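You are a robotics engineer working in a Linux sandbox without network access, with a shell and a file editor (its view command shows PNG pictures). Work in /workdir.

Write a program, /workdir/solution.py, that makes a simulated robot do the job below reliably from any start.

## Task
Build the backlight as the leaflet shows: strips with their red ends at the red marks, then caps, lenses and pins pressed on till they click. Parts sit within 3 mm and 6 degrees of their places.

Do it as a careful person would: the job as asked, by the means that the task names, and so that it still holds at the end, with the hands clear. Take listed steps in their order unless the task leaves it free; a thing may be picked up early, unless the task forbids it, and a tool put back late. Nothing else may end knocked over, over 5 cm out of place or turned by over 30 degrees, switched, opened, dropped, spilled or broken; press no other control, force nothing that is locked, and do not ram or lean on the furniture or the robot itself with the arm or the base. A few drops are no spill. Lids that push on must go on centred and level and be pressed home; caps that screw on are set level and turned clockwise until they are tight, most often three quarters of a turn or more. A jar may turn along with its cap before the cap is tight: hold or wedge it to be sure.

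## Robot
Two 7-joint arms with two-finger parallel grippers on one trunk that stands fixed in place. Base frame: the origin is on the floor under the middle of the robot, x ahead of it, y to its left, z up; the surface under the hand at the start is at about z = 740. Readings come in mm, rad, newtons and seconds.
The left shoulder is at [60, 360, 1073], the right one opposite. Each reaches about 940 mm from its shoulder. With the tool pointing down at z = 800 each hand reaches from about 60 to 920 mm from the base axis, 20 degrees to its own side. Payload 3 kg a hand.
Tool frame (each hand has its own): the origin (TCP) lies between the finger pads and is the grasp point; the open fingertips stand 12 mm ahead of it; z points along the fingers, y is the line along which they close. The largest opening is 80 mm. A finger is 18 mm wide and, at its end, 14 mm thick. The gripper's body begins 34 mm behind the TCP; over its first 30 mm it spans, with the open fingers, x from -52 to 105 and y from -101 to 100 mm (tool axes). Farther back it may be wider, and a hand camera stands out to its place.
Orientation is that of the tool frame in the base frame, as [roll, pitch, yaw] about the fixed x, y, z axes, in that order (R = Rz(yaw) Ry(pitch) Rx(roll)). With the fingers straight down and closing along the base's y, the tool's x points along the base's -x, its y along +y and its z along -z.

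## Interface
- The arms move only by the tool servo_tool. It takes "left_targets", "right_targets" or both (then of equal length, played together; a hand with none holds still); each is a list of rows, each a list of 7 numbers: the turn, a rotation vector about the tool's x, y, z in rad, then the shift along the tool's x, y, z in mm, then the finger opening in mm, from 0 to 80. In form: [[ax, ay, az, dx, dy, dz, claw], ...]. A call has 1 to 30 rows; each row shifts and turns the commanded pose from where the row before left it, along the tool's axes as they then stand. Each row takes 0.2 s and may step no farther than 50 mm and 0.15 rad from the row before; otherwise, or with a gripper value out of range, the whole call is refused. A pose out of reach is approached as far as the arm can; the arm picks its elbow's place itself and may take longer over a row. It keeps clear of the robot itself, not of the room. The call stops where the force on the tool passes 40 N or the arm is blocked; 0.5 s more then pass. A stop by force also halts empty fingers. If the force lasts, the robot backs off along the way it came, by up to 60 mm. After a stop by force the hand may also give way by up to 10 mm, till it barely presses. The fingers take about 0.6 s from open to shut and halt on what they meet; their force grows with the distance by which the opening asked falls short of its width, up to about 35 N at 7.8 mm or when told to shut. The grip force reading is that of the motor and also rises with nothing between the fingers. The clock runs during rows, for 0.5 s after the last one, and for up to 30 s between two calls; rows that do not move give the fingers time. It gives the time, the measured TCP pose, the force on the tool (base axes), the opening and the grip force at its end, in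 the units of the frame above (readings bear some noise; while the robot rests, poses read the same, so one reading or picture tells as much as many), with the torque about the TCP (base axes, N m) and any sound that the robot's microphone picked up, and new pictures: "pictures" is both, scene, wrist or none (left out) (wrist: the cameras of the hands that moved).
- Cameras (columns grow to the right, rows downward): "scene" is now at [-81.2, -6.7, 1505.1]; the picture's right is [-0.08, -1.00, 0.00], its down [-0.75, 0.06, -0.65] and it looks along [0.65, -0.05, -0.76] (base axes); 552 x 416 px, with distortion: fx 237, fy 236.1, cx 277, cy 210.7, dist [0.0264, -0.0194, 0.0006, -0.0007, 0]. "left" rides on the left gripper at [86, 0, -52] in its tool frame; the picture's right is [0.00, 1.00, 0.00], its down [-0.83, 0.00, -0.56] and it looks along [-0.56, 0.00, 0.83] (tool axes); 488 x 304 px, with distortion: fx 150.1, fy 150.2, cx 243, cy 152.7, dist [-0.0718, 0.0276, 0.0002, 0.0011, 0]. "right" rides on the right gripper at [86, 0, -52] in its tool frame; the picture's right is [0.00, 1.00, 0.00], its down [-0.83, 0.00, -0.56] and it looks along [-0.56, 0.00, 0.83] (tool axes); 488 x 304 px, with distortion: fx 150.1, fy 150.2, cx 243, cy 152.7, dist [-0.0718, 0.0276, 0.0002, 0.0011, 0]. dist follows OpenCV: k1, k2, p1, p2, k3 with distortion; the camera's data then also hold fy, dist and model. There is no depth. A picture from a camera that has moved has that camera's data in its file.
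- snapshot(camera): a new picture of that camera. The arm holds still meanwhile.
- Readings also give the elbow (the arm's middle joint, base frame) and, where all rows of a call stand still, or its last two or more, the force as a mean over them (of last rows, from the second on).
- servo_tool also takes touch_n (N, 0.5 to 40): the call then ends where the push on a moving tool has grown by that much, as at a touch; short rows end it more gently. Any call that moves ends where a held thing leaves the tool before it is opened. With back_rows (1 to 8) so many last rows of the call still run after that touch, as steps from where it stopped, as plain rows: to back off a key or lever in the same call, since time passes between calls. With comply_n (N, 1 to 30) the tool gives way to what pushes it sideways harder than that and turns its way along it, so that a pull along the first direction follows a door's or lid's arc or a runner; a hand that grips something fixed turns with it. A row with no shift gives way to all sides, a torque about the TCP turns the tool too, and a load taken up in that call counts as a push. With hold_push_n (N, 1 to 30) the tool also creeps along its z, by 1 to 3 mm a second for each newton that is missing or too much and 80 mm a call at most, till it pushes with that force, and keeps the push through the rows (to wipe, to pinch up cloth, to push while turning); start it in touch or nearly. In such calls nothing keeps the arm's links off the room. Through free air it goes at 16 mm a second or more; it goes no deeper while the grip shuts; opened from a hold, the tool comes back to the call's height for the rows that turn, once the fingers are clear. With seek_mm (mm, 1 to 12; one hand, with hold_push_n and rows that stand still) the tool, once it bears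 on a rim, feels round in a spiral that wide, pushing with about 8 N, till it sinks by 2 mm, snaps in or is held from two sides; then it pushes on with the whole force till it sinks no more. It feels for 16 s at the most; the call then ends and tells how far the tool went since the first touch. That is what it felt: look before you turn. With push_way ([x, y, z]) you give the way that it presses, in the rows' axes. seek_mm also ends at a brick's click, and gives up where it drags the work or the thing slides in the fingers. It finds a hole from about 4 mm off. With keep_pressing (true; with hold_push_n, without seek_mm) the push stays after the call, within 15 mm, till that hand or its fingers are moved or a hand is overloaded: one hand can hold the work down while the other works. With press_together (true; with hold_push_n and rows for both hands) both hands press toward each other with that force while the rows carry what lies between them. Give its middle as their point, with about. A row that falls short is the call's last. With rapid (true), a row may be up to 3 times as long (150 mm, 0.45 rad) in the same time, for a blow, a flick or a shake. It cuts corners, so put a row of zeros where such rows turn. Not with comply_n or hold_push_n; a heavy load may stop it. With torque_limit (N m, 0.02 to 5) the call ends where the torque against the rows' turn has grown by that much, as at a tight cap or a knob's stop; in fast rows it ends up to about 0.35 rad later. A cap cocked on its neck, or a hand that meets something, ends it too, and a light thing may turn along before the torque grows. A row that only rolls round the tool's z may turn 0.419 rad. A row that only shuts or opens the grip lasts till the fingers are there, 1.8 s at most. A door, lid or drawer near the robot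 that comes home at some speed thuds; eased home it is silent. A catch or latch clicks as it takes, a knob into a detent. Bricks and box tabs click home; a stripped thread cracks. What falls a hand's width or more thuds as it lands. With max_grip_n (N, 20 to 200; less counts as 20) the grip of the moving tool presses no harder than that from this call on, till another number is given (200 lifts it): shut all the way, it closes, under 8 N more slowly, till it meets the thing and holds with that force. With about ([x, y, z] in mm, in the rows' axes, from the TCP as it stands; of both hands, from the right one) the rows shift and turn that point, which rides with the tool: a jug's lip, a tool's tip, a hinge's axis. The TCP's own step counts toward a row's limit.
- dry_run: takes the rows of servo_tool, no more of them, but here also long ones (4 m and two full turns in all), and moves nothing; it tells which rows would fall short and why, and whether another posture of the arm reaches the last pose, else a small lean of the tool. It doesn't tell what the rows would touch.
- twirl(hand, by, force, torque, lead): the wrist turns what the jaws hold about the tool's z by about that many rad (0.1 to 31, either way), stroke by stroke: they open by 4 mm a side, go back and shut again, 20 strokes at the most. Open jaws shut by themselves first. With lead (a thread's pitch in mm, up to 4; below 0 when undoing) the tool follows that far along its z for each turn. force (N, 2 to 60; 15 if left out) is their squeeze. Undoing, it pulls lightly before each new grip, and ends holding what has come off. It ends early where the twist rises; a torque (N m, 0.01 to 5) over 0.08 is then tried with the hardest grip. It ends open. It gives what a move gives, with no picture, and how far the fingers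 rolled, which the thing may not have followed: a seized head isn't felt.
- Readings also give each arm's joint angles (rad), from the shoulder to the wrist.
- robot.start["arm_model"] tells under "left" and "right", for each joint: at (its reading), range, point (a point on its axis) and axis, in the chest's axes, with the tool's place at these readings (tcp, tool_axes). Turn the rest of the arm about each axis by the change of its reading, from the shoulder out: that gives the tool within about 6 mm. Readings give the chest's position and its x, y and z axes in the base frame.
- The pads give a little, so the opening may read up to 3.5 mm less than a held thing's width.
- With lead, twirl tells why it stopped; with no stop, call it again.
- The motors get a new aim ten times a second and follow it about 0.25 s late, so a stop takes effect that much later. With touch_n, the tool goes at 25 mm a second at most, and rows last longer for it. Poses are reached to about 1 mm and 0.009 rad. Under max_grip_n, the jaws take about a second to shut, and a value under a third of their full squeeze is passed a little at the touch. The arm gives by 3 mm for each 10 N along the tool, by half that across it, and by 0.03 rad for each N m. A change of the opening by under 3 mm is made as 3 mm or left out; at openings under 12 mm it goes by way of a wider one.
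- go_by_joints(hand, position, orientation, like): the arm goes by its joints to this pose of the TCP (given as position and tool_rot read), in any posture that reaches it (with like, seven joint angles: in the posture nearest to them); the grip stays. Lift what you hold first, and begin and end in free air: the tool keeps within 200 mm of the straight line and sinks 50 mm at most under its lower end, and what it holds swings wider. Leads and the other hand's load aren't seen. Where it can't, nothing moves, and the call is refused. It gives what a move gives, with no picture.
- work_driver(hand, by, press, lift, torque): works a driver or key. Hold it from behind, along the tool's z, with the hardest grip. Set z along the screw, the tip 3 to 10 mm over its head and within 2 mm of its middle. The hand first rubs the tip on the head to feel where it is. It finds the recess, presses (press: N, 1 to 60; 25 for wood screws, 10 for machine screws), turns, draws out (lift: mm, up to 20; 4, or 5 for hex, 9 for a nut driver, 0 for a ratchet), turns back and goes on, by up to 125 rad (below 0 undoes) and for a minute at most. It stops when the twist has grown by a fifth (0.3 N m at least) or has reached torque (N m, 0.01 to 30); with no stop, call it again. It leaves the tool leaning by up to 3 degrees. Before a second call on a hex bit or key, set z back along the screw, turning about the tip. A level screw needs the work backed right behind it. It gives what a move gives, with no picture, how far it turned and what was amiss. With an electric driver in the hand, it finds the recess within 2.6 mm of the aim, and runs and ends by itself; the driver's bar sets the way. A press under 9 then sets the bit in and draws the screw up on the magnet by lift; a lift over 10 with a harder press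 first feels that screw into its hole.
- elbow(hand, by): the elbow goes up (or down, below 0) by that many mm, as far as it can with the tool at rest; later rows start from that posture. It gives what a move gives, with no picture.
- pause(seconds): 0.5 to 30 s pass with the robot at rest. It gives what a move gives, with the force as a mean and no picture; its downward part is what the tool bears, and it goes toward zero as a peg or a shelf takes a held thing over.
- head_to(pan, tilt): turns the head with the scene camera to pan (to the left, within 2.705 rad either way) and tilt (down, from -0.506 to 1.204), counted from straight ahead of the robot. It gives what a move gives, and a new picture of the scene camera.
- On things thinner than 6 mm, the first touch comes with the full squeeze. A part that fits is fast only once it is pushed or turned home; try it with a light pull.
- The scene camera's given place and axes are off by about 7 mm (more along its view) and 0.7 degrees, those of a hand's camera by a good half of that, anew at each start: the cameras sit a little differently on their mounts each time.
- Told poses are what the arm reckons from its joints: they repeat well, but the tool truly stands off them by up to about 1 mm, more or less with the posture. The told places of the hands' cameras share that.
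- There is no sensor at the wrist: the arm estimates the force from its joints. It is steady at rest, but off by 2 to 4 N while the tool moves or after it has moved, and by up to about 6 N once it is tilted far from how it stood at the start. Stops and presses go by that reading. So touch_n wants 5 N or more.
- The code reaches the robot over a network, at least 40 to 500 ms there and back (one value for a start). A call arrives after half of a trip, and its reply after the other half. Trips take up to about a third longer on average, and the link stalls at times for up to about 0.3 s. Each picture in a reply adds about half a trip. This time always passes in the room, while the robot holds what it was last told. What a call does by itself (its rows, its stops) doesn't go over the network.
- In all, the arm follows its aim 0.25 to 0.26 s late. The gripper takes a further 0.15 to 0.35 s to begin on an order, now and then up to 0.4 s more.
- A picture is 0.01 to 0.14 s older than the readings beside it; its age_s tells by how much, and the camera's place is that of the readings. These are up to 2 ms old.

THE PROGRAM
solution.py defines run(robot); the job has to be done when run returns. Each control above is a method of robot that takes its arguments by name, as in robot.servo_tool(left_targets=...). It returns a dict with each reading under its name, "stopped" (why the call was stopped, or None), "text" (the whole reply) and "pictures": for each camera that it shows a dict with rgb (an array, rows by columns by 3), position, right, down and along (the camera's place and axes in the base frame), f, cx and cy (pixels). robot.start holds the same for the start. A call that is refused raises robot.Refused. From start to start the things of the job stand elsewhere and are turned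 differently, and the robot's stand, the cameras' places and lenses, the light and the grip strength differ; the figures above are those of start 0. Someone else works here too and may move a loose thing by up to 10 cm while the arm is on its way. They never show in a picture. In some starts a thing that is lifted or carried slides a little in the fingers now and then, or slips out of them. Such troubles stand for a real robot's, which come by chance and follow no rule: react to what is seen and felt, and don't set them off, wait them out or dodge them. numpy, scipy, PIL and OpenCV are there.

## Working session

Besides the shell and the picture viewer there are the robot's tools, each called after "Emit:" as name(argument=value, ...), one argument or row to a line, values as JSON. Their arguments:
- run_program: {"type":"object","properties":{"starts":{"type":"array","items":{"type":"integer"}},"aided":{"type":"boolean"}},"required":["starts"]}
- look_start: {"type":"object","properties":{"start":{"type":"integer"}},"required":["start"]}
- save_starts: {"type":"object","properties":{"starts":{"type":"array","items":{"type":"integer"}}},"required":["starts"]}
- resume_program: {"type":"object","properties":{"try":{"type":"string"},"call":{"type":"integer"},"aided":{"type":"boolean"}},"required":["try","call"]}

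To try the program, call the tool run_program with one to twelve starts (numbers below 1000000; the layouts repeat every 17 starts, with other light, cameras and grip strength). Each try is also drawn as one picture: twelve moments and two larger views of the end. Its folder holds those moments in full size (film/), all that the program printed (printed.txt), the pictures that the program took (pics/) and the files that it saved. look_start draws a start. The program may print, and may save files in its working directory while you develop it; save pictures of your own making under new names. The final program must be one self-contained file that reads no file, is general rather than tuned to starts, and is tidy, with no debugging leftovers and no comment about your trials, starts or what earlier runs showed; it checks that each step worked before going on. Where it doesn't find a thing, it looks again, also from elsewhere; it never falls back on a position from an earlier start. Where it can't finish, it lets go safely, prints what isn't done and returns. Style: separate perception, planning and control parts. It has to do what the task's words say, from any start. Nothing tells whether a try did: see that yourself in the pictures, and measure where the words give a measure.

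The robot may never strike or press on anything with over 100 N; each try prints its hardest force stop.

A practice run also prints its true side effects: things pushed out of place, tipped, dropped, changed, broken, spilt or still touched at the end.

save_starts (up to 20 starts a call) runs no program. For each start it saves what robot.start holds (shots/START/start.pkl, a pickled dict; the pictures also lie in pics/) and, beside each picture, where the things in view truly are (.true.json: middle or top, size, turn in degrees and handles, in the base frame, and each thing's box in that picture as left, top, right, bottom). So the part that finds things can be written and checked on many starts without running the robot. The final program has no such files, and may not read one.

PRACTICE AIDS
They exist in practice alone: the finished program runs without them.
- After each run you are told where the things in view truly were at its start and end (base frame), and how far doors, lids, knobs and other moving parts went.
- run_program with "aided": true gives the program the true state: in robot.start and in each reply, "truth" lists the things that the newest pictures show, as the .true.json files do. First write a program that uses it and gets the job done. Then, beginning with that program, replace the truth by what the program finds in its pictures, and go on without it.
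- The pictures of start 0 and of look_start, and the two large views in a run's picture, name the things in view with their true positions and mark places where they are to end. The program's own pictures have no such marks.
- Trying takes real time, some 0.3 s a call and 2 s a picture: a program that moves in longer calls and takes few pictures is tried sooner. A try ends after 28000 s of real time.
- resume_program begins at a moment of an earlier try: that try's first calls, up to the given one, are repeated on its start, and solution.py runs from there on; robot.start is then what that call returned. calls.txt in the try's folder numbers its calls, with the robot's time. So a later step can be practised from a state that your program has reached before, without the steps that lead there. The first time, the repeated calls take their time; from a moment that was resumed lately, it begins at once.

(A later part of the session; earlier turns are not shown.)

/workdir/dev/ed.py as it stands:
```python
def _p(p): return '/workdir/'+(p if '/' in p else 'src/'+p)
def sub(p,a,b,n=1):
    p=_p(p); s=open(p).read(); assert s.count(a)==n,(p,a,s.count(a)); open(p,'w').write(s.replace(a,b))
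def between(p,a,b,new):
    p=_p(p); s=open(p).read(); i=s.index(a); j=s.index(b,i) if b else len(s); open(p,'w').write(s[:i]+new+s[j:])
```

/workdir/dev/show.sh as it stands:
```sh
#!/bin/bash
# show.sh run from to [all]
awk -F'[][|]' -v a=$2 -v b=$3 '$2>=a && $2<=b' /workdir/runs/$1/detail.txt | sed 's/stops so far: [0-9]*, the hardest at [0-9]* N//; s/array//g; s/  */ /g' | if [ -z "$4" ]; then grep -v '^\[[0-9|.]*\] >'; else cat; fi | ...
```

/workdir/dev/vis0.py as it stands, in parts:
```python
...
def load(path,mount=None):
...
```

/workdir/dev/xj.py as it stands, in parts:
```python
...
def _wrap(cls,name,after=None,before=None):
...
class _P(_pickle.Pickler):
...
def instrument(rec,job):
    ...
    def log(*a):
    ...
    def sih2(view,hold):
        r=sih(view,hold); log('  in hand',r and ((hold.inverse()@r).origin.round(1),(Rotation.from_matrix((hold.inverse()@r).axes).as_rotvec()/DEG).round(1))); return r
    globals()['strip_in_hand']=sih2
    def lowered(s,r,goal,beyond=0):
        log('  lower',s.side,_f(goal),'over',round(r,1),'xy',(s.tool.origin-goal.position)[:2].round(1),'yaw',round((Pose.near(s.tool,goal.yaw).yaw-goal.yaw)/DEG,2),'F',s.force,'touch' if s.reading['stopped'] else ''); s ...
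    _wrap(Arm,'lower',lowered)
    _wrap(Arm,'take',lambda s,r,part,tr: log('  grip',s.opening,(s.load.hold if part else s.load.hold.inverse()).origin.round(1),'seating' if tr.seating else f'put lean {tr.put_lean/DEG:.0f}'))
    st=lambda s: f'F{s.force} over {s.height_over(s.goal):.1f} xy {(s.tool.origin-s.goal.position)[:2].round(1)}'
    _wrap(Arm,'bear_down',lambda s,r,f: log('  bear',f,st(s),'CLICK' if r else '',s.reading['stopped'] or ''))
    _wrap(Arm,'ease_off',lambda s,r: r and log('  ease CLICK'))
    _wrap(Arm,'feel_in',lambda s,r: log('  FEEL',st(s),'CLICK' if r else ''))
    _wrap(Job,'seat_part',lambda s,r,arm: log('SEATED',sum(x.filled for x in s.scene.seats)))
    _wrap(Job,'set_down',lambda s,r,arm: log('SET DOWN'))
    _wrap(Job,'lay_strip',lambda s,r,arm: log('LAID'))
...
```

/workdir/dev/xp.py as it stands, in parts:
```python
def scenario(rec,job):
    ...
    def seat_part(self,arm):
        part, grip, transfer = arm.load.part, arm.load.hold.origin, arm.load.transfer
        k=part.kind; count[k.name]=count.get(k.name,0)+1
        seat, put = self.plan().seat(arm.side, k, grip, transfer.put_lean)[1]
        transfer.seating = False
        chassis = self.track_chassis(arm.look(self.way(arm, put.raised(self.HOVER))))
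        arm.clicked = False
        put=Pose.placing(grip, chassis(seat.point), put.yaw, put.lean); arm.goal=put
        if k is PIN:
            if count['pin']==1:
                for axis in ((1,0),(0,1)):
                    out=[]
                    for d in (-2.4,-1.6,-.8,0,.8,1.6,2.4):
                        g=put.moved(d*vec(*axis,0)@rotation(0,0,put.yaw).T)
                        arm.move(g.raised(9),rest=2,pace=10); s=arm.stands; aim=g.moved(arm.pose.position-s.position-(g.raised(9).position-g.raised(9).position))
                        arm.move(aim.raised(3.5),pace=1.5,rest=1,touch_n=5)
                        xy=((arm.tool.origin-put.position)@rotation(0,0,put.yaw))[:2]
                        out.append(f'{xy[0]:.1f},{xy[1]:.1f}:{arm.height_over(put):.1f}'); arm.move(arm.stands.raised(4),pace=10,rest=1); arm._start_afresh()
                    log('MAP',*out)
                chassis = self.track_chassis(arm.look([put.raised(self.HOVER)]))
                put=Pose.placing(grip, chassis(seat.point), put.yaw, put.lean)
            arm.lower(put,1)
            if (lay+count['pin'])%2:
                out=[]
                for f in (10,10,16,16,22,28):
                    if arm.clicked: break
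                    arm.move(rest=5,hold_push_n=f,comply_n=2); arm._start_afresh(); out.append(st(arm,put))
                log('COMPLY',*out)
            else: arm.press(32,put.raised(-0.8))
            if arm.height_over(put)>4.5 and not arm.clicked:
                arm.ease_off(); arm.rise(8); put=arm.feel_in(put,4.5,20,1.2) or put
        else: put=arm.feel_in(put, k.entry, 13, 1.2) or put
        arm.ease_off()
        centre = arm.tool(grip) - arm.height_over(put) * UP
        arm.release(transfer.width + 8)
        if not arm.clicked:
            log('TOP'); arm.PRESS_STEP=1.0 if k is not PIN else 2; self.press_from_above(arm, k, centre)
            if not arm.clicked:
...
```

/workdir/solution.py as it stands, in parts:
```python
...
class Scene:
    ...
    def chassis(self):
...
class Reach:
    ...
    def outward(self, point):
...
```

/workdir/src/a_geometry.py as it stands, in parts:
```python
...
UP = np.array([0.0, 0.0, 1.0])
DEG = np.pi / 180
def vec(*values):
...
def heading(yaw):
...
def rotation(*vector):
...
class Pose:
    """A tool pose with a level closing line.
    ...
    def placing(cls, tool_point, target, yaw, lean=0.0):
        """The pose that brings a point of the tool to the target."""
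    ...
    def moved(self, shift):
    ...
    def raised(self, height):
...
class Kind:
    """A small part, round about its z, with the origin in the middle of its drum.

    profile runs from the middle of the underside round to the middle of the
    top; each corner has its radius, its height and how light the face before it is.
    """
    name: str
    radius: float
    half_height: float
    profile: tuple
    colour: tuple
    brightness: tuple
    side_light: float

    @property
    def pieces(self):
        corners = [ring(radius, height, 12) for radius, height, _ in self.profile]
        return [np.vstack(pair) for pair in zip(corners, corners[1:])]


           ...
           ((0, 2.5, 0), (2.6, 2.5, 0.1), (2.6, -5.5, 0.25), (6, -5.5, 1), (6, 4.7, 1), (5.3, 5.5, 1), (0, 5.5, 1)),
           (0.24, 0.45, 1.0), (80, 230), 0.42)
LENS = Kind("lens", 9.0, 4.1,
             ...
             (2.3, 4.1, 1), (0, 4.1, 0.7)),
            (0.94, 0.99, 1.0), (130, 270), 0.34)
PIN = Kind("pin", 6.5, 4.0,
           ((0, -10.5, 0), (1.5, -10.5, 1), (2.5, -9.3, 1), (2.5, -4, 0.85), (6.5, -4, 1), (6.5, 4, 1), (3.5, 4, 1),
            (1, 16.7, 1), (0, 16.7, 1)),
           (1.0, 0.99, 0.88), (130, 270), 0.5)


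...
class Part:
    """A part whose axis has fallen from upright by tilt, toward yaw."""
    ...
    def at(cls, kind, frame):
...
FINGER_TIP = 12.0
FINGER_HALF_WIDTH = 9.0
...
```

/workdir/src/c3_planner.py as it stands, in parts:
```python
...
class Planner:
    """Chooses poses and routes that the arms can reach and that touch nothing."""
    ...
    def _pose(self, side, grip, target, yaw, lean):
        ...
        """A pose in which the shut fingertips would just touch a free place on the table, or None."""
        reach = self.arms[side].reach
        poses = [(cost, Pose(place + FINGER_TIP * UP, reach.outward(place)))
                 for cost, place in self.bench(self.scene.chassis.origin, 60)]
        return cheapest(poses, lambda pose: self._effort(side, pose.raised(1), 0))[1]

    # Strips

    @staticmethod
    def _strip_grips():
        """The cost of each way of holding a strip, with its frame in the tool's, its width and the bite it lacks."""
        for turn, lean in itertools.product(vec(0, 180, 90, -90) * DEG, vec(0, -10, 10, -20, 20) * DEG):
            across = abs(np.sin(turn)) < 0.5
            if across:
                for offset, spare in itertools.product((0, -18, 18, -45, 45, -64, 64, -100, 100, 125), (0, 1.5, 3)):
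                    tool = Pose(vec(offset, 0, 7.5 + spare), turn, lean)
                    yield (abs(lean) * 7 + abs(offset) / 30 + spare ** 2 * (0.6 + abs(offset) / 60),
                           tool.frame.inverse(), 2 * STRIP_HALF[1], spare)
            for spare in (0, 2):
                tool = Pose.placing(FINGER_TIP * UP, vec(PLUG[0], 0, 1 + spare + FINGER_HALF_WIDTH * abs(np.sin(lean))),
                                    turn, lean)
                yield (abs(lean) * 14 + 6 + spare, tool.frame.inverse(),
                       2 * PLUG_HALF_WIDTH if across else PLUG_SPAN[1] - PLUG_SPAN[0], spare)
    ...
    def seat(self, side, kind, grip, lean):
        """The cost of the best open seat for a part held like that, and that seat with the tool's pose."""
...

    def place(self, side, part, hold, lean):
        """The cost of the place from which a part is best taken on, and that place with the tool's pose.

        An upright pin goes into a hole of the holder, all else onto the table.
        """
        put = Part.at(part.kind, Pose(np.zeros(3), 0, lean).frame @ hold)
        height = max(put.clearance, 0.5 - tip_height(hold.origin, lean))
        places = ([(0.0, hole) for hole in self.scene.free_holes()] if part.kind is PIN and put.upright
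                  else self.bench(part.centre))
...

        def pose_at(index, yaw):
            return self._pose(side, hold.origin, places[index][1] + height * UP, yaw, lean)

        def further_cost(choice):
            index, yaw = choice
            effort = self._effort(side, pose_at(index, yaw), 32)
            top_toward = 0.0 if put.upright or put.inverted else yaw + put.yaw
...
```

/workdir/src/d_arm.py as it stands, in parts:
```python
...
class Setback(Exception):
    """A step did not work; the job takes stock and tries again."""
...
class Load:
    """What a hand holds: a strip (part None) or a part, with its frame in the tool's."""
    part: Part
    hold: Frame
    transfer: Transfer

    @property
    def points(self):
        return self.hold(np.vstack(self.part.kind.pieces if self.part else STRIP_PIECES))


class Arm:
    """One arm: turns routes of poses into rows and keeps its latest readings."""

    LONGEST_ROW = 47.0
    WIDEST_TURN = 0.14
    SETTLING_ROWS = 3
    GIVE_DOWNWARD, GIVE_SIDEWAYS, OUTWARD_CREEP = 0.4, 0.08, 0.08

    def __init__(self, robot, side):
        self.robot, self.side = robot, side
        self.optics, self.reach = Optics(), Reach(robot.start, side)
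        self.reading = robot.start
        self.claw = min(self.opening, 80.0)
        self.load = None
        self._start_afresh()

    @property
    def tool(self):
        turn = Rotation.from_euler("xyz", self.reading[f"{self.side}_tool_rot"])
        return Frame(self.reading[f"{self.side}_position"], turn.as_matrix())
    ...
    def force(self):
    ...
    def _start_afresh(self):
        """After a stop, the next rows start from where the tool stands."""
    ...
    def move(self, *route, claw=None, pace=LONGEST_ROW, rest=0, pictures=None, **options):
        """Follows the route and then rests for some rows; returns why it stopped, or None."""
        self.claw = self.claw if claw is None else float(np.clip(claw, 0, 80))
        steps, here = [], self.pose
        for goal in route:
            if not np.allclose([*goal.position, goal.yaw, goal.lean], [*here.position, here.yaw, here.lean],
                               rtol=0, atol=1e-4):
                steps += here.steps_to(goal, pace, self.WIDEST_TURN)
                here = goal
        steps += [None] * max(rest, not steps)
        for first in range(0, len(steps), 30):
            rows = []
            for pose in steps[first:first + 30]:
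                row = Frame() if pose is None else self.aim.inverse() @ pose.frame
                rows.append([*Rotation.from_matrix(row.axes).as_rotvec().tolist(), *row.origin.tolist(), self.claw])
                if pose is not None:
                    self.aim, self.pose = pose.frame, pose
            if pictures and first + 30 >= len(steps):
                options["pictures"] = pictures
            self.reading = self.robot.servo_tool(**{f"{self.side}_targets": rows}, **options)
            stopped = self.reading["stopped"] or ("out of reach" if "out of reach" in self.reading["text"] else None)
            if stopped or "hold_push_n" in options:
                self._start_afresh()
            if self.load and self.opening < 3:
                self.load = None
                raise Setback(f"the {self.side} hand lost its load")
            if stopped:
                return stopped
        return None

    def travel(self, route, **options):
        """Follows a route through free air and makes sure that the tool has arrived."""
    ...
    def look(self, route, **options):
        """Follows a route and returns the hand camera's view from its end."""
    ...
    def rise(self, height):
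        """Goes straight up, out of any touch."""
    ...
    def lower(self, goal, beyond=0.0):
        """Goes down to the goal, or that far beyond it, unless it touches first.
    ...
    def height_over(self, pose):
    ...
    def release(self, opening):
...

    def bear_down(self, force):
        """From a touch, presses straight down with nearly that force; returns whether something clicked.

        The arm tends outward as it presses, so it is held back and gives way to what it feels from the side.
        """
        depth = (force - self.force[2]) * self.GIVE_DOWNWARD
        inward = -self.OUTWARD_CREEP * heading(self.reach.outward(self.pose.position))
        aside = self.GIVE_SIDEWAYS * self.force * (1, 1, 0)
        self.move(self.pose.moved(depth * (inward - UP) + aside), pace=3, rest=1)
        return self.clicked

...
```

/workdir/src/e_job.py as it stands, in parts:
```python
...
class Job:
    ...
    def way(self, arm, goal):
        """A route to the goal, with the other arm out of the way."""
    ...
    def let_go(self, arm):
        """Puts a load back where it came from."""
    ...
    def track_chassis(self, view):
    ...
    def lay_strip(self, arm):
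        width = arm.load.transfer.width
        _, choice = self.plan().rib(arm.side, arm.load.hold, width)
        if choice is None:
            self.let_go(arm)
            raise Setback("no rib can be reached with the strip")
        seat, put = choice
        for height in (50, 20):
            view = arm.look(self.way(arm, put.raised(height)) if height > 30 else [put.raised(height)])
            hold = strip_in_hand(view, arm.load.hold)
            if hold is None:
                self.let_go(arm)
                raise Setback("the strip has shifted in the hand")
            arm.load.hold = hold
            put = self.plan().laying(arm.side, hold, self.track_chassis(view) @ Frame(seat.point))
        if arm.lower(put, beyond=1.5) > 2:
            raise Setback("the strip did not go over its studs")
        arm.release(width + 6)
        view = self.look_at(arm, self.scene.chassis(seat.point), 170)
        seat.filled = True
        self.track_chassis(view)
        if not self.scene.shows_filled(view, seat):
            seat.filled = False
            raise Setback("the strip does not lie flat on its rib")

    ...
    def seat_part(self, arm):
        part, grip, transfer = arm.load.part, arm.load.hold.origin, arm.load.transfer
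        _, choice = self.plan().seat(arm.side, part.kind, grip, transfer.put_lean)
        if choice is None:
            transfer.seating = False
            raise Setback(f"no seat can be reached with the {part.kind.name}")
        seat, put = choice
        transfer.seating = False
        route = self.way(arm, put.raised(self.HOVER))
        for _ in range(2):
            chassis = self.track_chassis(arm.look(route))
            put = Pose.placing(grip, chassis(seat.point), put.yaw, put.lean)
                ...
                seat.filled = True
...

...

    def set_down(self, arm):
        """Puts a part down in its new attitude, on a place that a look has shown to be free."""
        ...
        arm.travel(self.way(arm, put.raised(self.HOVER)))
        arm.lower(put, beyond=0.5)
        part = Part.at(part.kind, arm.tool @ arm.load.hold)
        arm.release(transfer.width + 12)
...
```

```bash
cd /workdir; cat runs/013_start19/printed.txt | cut -c1-200 | tail -20; dev/show.sh 013_start19 150 260 | head -120
```

```text
[0|0] layout 2
[357|921] The backlight is built.
[357|921] wall 3865 calls 357
[150|416.3] grip 10.8 [-0.1 0. 9.6] seating
[151|419.6] chassis (([693.2, -13.8, 740.5]), 88.24)
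[153|423.3] lower left (757,119,768.6 y30 l0) over 0.8 xy [ 0.4 -0.5] yaw -0.06 F [-1. 0.6 0.7] touch
[154|424.5] bear 13 F[-5.5 2.3 9.5] over 0.7 xy [ 0.6 -0.6] 
[155|426.0] bear 25 F[-8.2 2. 19.3] over 0.5 xy [ 0.6 -0.6] 
[156|427.2] bear 33 F[-9.7 3.1 27.7] over -0.4 xy [ 0.3 -0.7] CLICK 
[159|431.4] SEATED 9
[161|439.4] chassis (([693.7, -15.2, 740.2]), 88.03)
[162|441.9] chassis (([692.8, -15.3, 740. ]), 87.99)
[162|441.9] ADVANCE lens
[164|449.9] INSPECT left lens[769.1 188. 744.3] t0 y0 T lens d[ 0.9 -1. -0.3] t0 y-18.0
[165|456.4] examine 2 lens[769. 187.9 744.4] t0 y0 q [0.97, 0.96] T lens d[ 1. -0.9 -0.4] t0 y-18.0
[166|459.0] lower left (768,189,753.9 y-60 l0) over -0.4 xy [0.4 0.6] yaw -0.08 F [0.3 0.8 2.5] 
[167|460.4] grip 16.7 [-1.8 0. 9.1] seating
[168|463.2] chassis (([693. , -13.7, 740.5]), 88.07)
[169|465.6] lower left (692,-12,766.7 y-60 l0) over 0.9 xy [ 0.5 -0.2] yaw 0.32 F [-1.5 2.1 5.1] 
[170|466.8] bear 13 F[-1.4 3.1 10.1] over 0.9 xy [ 0.8 -0.4] 
[171|468.2] bear 25 F[-6. 4.3 20.3] over 0.7 xy [ 0.9 -0.5] 
[172|469.4] bear 33 F[-7. 3.5 27.7] over -0.8 xy [ 0.5 -0.3] CLICK 
[175|473.8] SEATED 10
[175|473.8] ADVANCE lens
[176|477.4] INSPECT left lens[810.9 191. 744.3] t0 y0 T lens d[ 1.1 -1. -0.3] t0 y23.0
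[177|480.5] examine 2 lens[810.9 191. 744.4] t0 y0 q [0.97, 0.94] T lens d[ 1.1 -1. -0.4] t0 y23.0
[178|483.0] lower left (811,191,753.9 y-105 l0) over 0.2 xy [0.6 0.1] yaw -0.06 F [-0.7 1.2 0.1] 
[179|484.5] grip 16.7 [-0.2 0. 9.7] seating
[180|487.9] chassis (([693.2, -13.5, 740.7]), 88.09)
[181|490.1] lower left (631,-91,767.6 y-105 l0) over 0.9 xy [ 0.1 -0. ] yaw -0.06 F [0.4 1. 2.2] touch
[182|491.3] bear 13 F[0.5 0.1 6.3] over -0.3 xy [-0. -0.1] CLICK 
[185|495.2] SEATED 11
[185|495.2] ADVANCE lens
[186|498.1] INSPECT left lens[700. 228.7 756.3] t0 y0 T lens d[ 1. -0.7 -0.3] t0 y-90.0
[187|501.3] examine 2 lens[700. 228.6 756.5] t0 y0 q [0.99, 0.98] T lens d[ 1. -0.6 -0.5] t0 y-90.0
[188|503.9] lower left (700,229,766.0 y-105 l0) over -0.1 xy [ 0.9 -0.6] yaw -0.11 F [-1. 0.1 0.8] 
[189|505.3] grip 16.5 [0.3 0. 9.4] seating
[190|508.3] chassis (([692.9, -13.7, 740.8]), 88.19)
[191|510.5] lower left (633,-12,767.3 y-105 l0) over 0.5 xy [ 0.3 -0. ] yaw -0.11 F [0.9 0.8 4.4] 
[192|511.8] bear 13 F[1. 0.4 9.2] over 0.4 xy [ 0.6 -0.1] 
[193|513.2] bear 25 F[-4.4 4.2 22.6] over 0.2 xy [ 0.8 -0.2] 
[194|514.4] bear 33 F[-4.2 3.3 27.4] over -0.2 xy [ 1.1 -0.3] 
[195|515.7] bear 37 F[-4.9 4.8 34.3] over -0.6 xy [ 1.2 -0.4] 
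[196|516.6] bear 38 F[-2.6 1.9 4.1] over -1.5 xy [ 1.3 -0.1] CLICK stopped in row 2 (left hand): the force on the tool passed its limit at 40 N (the readings are from aft
[199|520.1] SEATED 12
[199|520.1] ADVANCE lens
[200|522.6] INSPECT left lens[654.2 228.7 756.3] t0 y0 T lens d[ 0.8 41.3 -0.3] t0 y-90.0
[201|525.8] examine 2 lens[654.1 228.5 756.5] t0 y0 q [0.99, 0.97] T lens d[ 0.9 41.5 -0.5] t0 y-90.0
[202|528.5] lower left (654,229,766.0 y-105 l0) over 0.1 xy [0.7 0.3] yaw 0.0 F [-0.8 0.7 0.9] 
[203|529.9] grip 16.5 [-0.4 0. 9.6] seating
[204|533.6] chassis (([693.3, -13.7, 740.1]), 88.11)
[205|536.1] lower left (636,68,766.8 y-180 l0) over 1.3 xy [0.5 0.3] yaw -0.11 F [0. 0.3 2.7] touch
[206|537.4] bear 13 F[-2.2 1.7 10.6] over 1.1 xy [0.9 0. ] 
[207|538.6] bear 25 F[-4.1 2. 21. ] over 0.8 xy [ 1. -0.2] 
[208|539.9] bear 33 F[-4.7 3.3 27. ] over -0.6 xy [ 0.7 -0.3] CLICK 
[211|544.0] SEATED 13
[211|544.0] ADVANCE lens
[213|548.4] INSPECT left lens[654.3 270.9 756.3] t0 y0 T lens d[46.7 41.1 -0.3] t0 y-90.0
[214|551.3] examine 2 lens[654. 270.9 756.4] t0 y0 q [0.99, 0.97] T lens d[47. 41.1 -0.4] t0 y-90.0
[215|554.1] lower left (654,271,765.9 y-120 l0) over -0.4 xy [ 0.4 -0.4] yaw -0.01 F [-0.3 0.9 0.7] 
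[216|555.5] grip 16.5 [0.2 0. 9.1] seating
[217|560.3] chassis (([693.7, -13.9, 740.3]), 88.15)
[218|562.7] lower left (756,64,766.5 y0 l0) over 1.3 xy [0.6 0.3] yaw -0.09 F [-0.8 0.3 0.5] touch
[219|563.9] bear 13 F[-5. 1.5 10.7] over 1.0 xy [0.9 0. ] 
[220|565.1] bear 25 F[-5.9 1.3 17.3] over 0.9 xy [ 0.9 -0.1] 
[221|566.5] bear 33 F[-8.2 4.4 25.3] over -0.7 xy [0.8 0. ] CLICK 
[224|570.4] SEATED 14
[224|570.4] ADVANCE lens
[225|573.8] INSPECT left lens[732.4 276.8 756.3] t0 y0 T lens d[ 0.6 -0.8 -0.3] t0 y81.0
[226|576.9] examine 2 lens[732.3 276.9 756.5] t0 y0 q [0.99, 0.97] T lens d[ 0.7 -0.9 -0.5] t0 y81.0
[227|579.5] lower left (732,277,766.0 y60 l0) over 0.4 xy [0.4 0.3] yaw -0.09 F [ 0. -0.4 0.2] 
[228|580.9] grip 16.2 [0.4 0. 9.9] seating
[229|583.6] chassis (([694. , -13.6, 740.5]), 88.23)
[230|585.9] lower left (697,67,767.5 y60 l0) over 1.3 xy [ 0.8 -0.4] yaw -0.03 F [0.4 1.2 1.8] touch
[231|587.1] bear 13 F[-0.1 1.7 8.5] over 1.1 xy [ 1. -0.7] 
[232|588.6] bear 25 F[-5.8 2.9 21.4] over 0.4 xy [ 1.1 -0.9] 
[233|589.8] bear 33 F[-7.5 4.4 26.1] over -1.1 xy [ 1. -0.5] CLICK 
[236|593.7] SEATED 15
[236|593.7] ADVANCE lens
[237|597.2] INSPECT left lens[818.4 252.3 744.3] t0 y0 T lens d[ 0.6 -1.3 -0.3] t0 y179.0
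[238|600.6] examine 2 lens[818.4 252.4 744.4] t0 y0 q [0.92, 0.9] T lens d[ 0.6 -1.4 -0.4] t0 y179.0
[239|603.2] lower left (818,252,753.9 y90 l0) over -0.1 xy [-0.1 -0.2] yaw -0.13 F [-0.2 -0.7 0.9] 
[240|604.6] grip 16.7 [-0.2 0. 9.4] seating
[242|611.2] chassis (([694.1, -13.6, 740.6]), 88.03)
[243|613.7] lower left (691,-93,767.0 y-60 l0) over 1.2 xy [ 0.2 -0.2] yaw -0.19 F [-0.4 -0.5 2.3] touch
[244|614.9] bear 13 F[-0.2 0.1 7.6] over 1.0 xy [ 0.5 -0.7] 
[245|616.3] bear 25 F[-5.4 3. 19.3] over 0.9 xy [ 0.6 -0.8] 
[246|617.6] bear 33 F[-5.3 3.3 25.3] over -1.0 xy [ 0.7 -1. ] CLICK 
[249|622.0] SEATED 16
[249|622.0] ADVANCE lens
[250|625.4] INSPECT left lens[700.5 312.4 756.3] t0 y0 T lens d[ 0.5 -0.4 -0.3] t0 y-90.0
[251|628.8] examine 2 lens[700.5 312.4 756.3] t0 y0 q [0.99, 0.98] T lens d[ 0.5 -0.4 -0.3] t0 y-90.0
[252|631.3] lower left (700,314,765.8 y-60 l0) over -0.3 xy [0.4 0.3] yaw -0.08 F [-0.1 0.9 1.7] 
[253|632.6] grip 16.5 [-1.6 -0. 9.2] seating
[254|635.9] chassis (([693.9, -13.3, 740.5]), 87.97)
[255|638.2] lower left (753,-14,766.7 y-60 l0) over 0.7 xy [ 0.4 -0.4] yaw -0.08 F [-0.7 0.7 2.4] touch
[256|639.5] bear 13 F[-4.3 3. 8.5] over 0.7 xy [ 0.8 -0.5] 
[257|640.9] bear 25 F[-4.9 2.9 17.5] over 0.4 xy [ 0.8 -0.5] 
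[258|642.3] bear 33 F[-8.6 5.4 26.2] over -0.9 xy [ 0.7 -0.5] CLICK 
```

```bash
cd /workdir; cp -r src /tmp/src_013; python3 - <<'E'
import sys; sys.path.insert(0,'dev')
from ed import *
import pickle
L=pickle.load(open('runs/013_start19/log.pkl','rb'))
print({repr(q.get('heard')) for n,k,q in L})
sub('d_arm.py','''    GIVE_DOWNWARD, GIVE_SIDEWAYS, OUTWARD_CREEP = 0.4, 0.08, 0.08
''','''    PRESS_STEP, GIVE_SIDEWAYS, OUTWARD_CREEP = 2.0, 0.08, 0.08
    SEARCH = ((0, 0), (1, 0), (-1, 0), (0, 1), (0, -1), (2, 0), (-2, 0), (1, 1), (-1, -1), (1, -1), (-1, 1))
''')
sub('d_arm.py','''        self.load = None
        self._start_afresh()

    @property
    def tool''','''        self.load = None
        self.clicked = False
        self._start_afresh()

    @property
    def tool''')
between('d_arm.py','''    @property
    def clicked(self)''','''    @property
    def load_points''','')
sub('d_arm.py','''            if stopped or "hold_push_n" in options:
                self._start_afresh()
''','''            heard = str(self.reading.get("heard"))
            self.clicked = (self.clicked or "snap" in heard or "click" in heard) and "pop" not in heard
            if stopped:
                self._start_afresh()
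''')
between('d_arm.py','    def bear_down(',None,'''    def press(self, force, floor):
        """From a touch, presses straight down until it clicks, the push has that force or the tool is at floor.

        The arm tends outward as it presses, so it is held back and gives way to what it feels from the side.
        """
        inward = -self.OUTWARD_CREEP * heading(self.reach.outward(self.pose.position))
        for _ in range(14):
            if self.clicked or self.force[2] >= force or self.height_over(floor) < 0:
                return
            aside = self.GIVE_SIDEWAYS * self.force * (1, 1, 0)
            if self.move(self.pose.moved(self.PRESS_STEP * (inward - UP) + aside)):
                return

    def ease_off(self):
        """Takes back the push."""
        self.move(self.stands, pace=8, rest=1)

    def feel_in(self, put, entry, force, stride):
        """Sets the load down at put and round about it until, with that force, it sinks to entry above it.

        Returns the pose at which it went in, or None.
        """
        for x, y in self.SEARCH:
            goal = put.moved(stride * rotation(0, 0, put.yaw) @ vec(x, y, 0))
            self.lower(goal, beyond=1)
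            self.press(force, goal.raised(entry))
            if self.clicked or self.height_over(goal) < entry:
                return goal
            self.ease_off()
            self.rise(6)
        return None
''')
sub('a_geometry.py','''    side_light: float

''','''    side_light: float
    entry: float

''')
sub('a_geometry.py','''    top; each corner has its radius, its height and how light the face before it is.
''','''    top; each corner has its radius, its height and how light the face before it is.
    A part less than entry above its seat has found the way in.
''')
sub('a_geometry.py','(80, 230), 0.42)','(80, 230), 0.42, 3.0)')
sub('a_geometry.py','(130, 270), 0.34)','(130, 270), 0.34, 2.2)')
sub('a_geometry.py','(130, 270), 0.5)\n','(130, 270), 0.5, 5.4)\nPEG_TIP = vec(0, 0, -10.5)\n')
sub('c3_planner.py','''    def place(self, side, part, hold, lean):''','''    @staticmethod
    def pressing(pose, top):
        """The pose, turned like another, in which the lowest edge of the fingertips touches a point."""
        edge = vec(np.clip(pose.lean / (5 * DEG), -1, 1) * (FINGER_HALF_WIDTH - 1), 0, FINGER_TIP)
        return Pose.placing(edge, top, pose.yaw, pose.lean)

    def place(self, side, part, hold, lean):''')
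sub('c3_planner.py','''        def pose_at(index, yaw):
            return self._pose(side, hold.origin, places[index][1] + height * UP, yaw, lean)
''','''        def pose_at(index, yaw):
            pose = self._pose(side, hold.origin, places[index][1] + height * UP, yaw, lean)
            if part.kind is PIN and put.upright:
                return pose.moved((places[index][1] - (pose.frame @ hold)(PEG_TIP)) * (1, 1, 0))
            return pose
''')
sub('e_job.py','''        if arm.lower(put, beyond=1.5) > 2:
            raise Setback("the strip did not go over its studs")
''','''        arm.clicked = False
        if arm.feel_in(put, 2, 9, 0.9) is None:
            raise Setback("the strip did not go over its studs")
        arm.ease_off()
''')
between('e_job.py','''        route = self.way(arm, put.raised(self.HOVER))
        for _ in range(2):''','    def set_down(','''        chassis = self.track_chassis(arm.look(self.way(arm, put.raised(self.HOVER))))
        arm.clicked = False
        put = arm.feel_in(Pose.placing(grip, chassis(seat.point), put.yaw, put.lean), part.kind.entry, 13, 1.2)
        if put is None:
            raise Setback(f"the {part.kind.name} did not go onto its seat")
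        arm.press(27, put.raised(-0.8))
        arm.ease_off()
        centre = arm.tool(grip) - arm.height_over(put) * UP
        arm.release(transfer.width + 8)
        if not arm.clicked:
            self.press_from_above(arm, part.kind, centre)
        seat.filled = arm.clicked
        if not seat.filled:
            raise Setback(f"the {part.kind.name} did not click")

    def press_from_above(self, arm, kind, centre):
        """Presses a part home with the fingertips, which stay apart for a pin's spike."""
        home = Planner.pressing(arm.pose, centre + kind.half_height * UP)
        arm.travel([home.raised(self.HOVER)], claw=8.5 if kind is PIN else 0)
        arm.lower(home)
        arm.press(45, home.raised(-3))
        arm.ease_off()
        arm.rise(30)

''')
sub('e_job.py','''        arm.lower(put, beyond=0.5)
        part = Part.at(''','''        arm.clicked = False
        if not in_holder:
            arm.lower(put, beyond=0.5)
        elif arm.feel_in(put, 2, 5, 1.4) is None:
            self.let_go(arm)
            raise Setback("the pin did not go into the holder")
        part = Part.at(''')
between('dev/xj.py',"    _wrap(Arm,'bear_down'","    _wrap(Job,'seat_part'",'''    mv=Arm.move
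    def move(s,*a,**k):
        r=mv(s,*a,**k)
        if getattr(s,'trace',None) is not None: s.trace.append(f"{s.force[2]:.0f}/{np.hypot(*s.force[:2]):.0f}@{s.height_over(s.goal):.1f}"+'!'*s.clicked+'#'*bool(r))
        return r
    Arm.move=move
    def pressed(s,r,f,floor):
        if s.trace: log('  PRESS',f,*s.trace,'xy',(s.tool.origin-s.goal.position)[:2].round(1),'op',s.opening)
        s.trace=None
    _wrap(Arm,'press',pressed,lambda s,*a: setattr(s,'trace',[]))
    _wrap(Job,'press_from_above',before=lambda s,*a: log('  FROM ABOVE'))
''')
sub('dev/xj.py',"'touch' if s.reading['stopped'] else '')","'touch' if s.reading['stopped'] else '','CLICK'*s.clicked)")
E
sed -n '/def set_down/,/^def run/p' src/e_job.py; dev/mk.sh dev/xj.py dev/xp.py; python3 -m pyflakes solution.py 2>/dev/null | head
```

```text
{"'snap'", 'None'}
    def set_down(self, arm):
        """Puts a part down in its new attitude, on a place that a look has shown to be free."""
        part, transfer = arm.load.part, arm.load.transfer
        _, choice = self.plan().place(arm.side, part, arm.load.hold, transfer.put_lean)
        if choice is None:
            self.let_go(arm)
            raise Setback(f"there is no place for the {part.kind.name}")
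        place, put = choice
        view = self.look_at(arm, place)
        self.scene.review(view, place, 50)
        in_holder = place[2] > self.scene.table + 1
        seen = find_hole(view, place) if in_holder else place
        if seen is None or not (in_holder or is_table(view.colours(place + ring(15, 0))).mean() > 0.7):
            raise Setback(f"the place for the {part.kind.name} is not free")
        put = put.moved(seen - place)
        arm.travel(self.way(arm, put.raised(self.HOVER)))
        arm.clicked = False
        if not in_holder:
            arm.lower(put, beyond=0.5)
        elif arm.feel_in(put, 2, 5, 1.4) is None:
            self.let_go(arm)
            raise Setback("the pin did not go into the holder")
        part = Part.at(part.kind, arm.tool @ arm.load.hold)
        arm.release(transfer.width + 12)
        self.scene.parts.append(replace(part, centre=seen + part.clearance * UP))


def run(robot):
built
```

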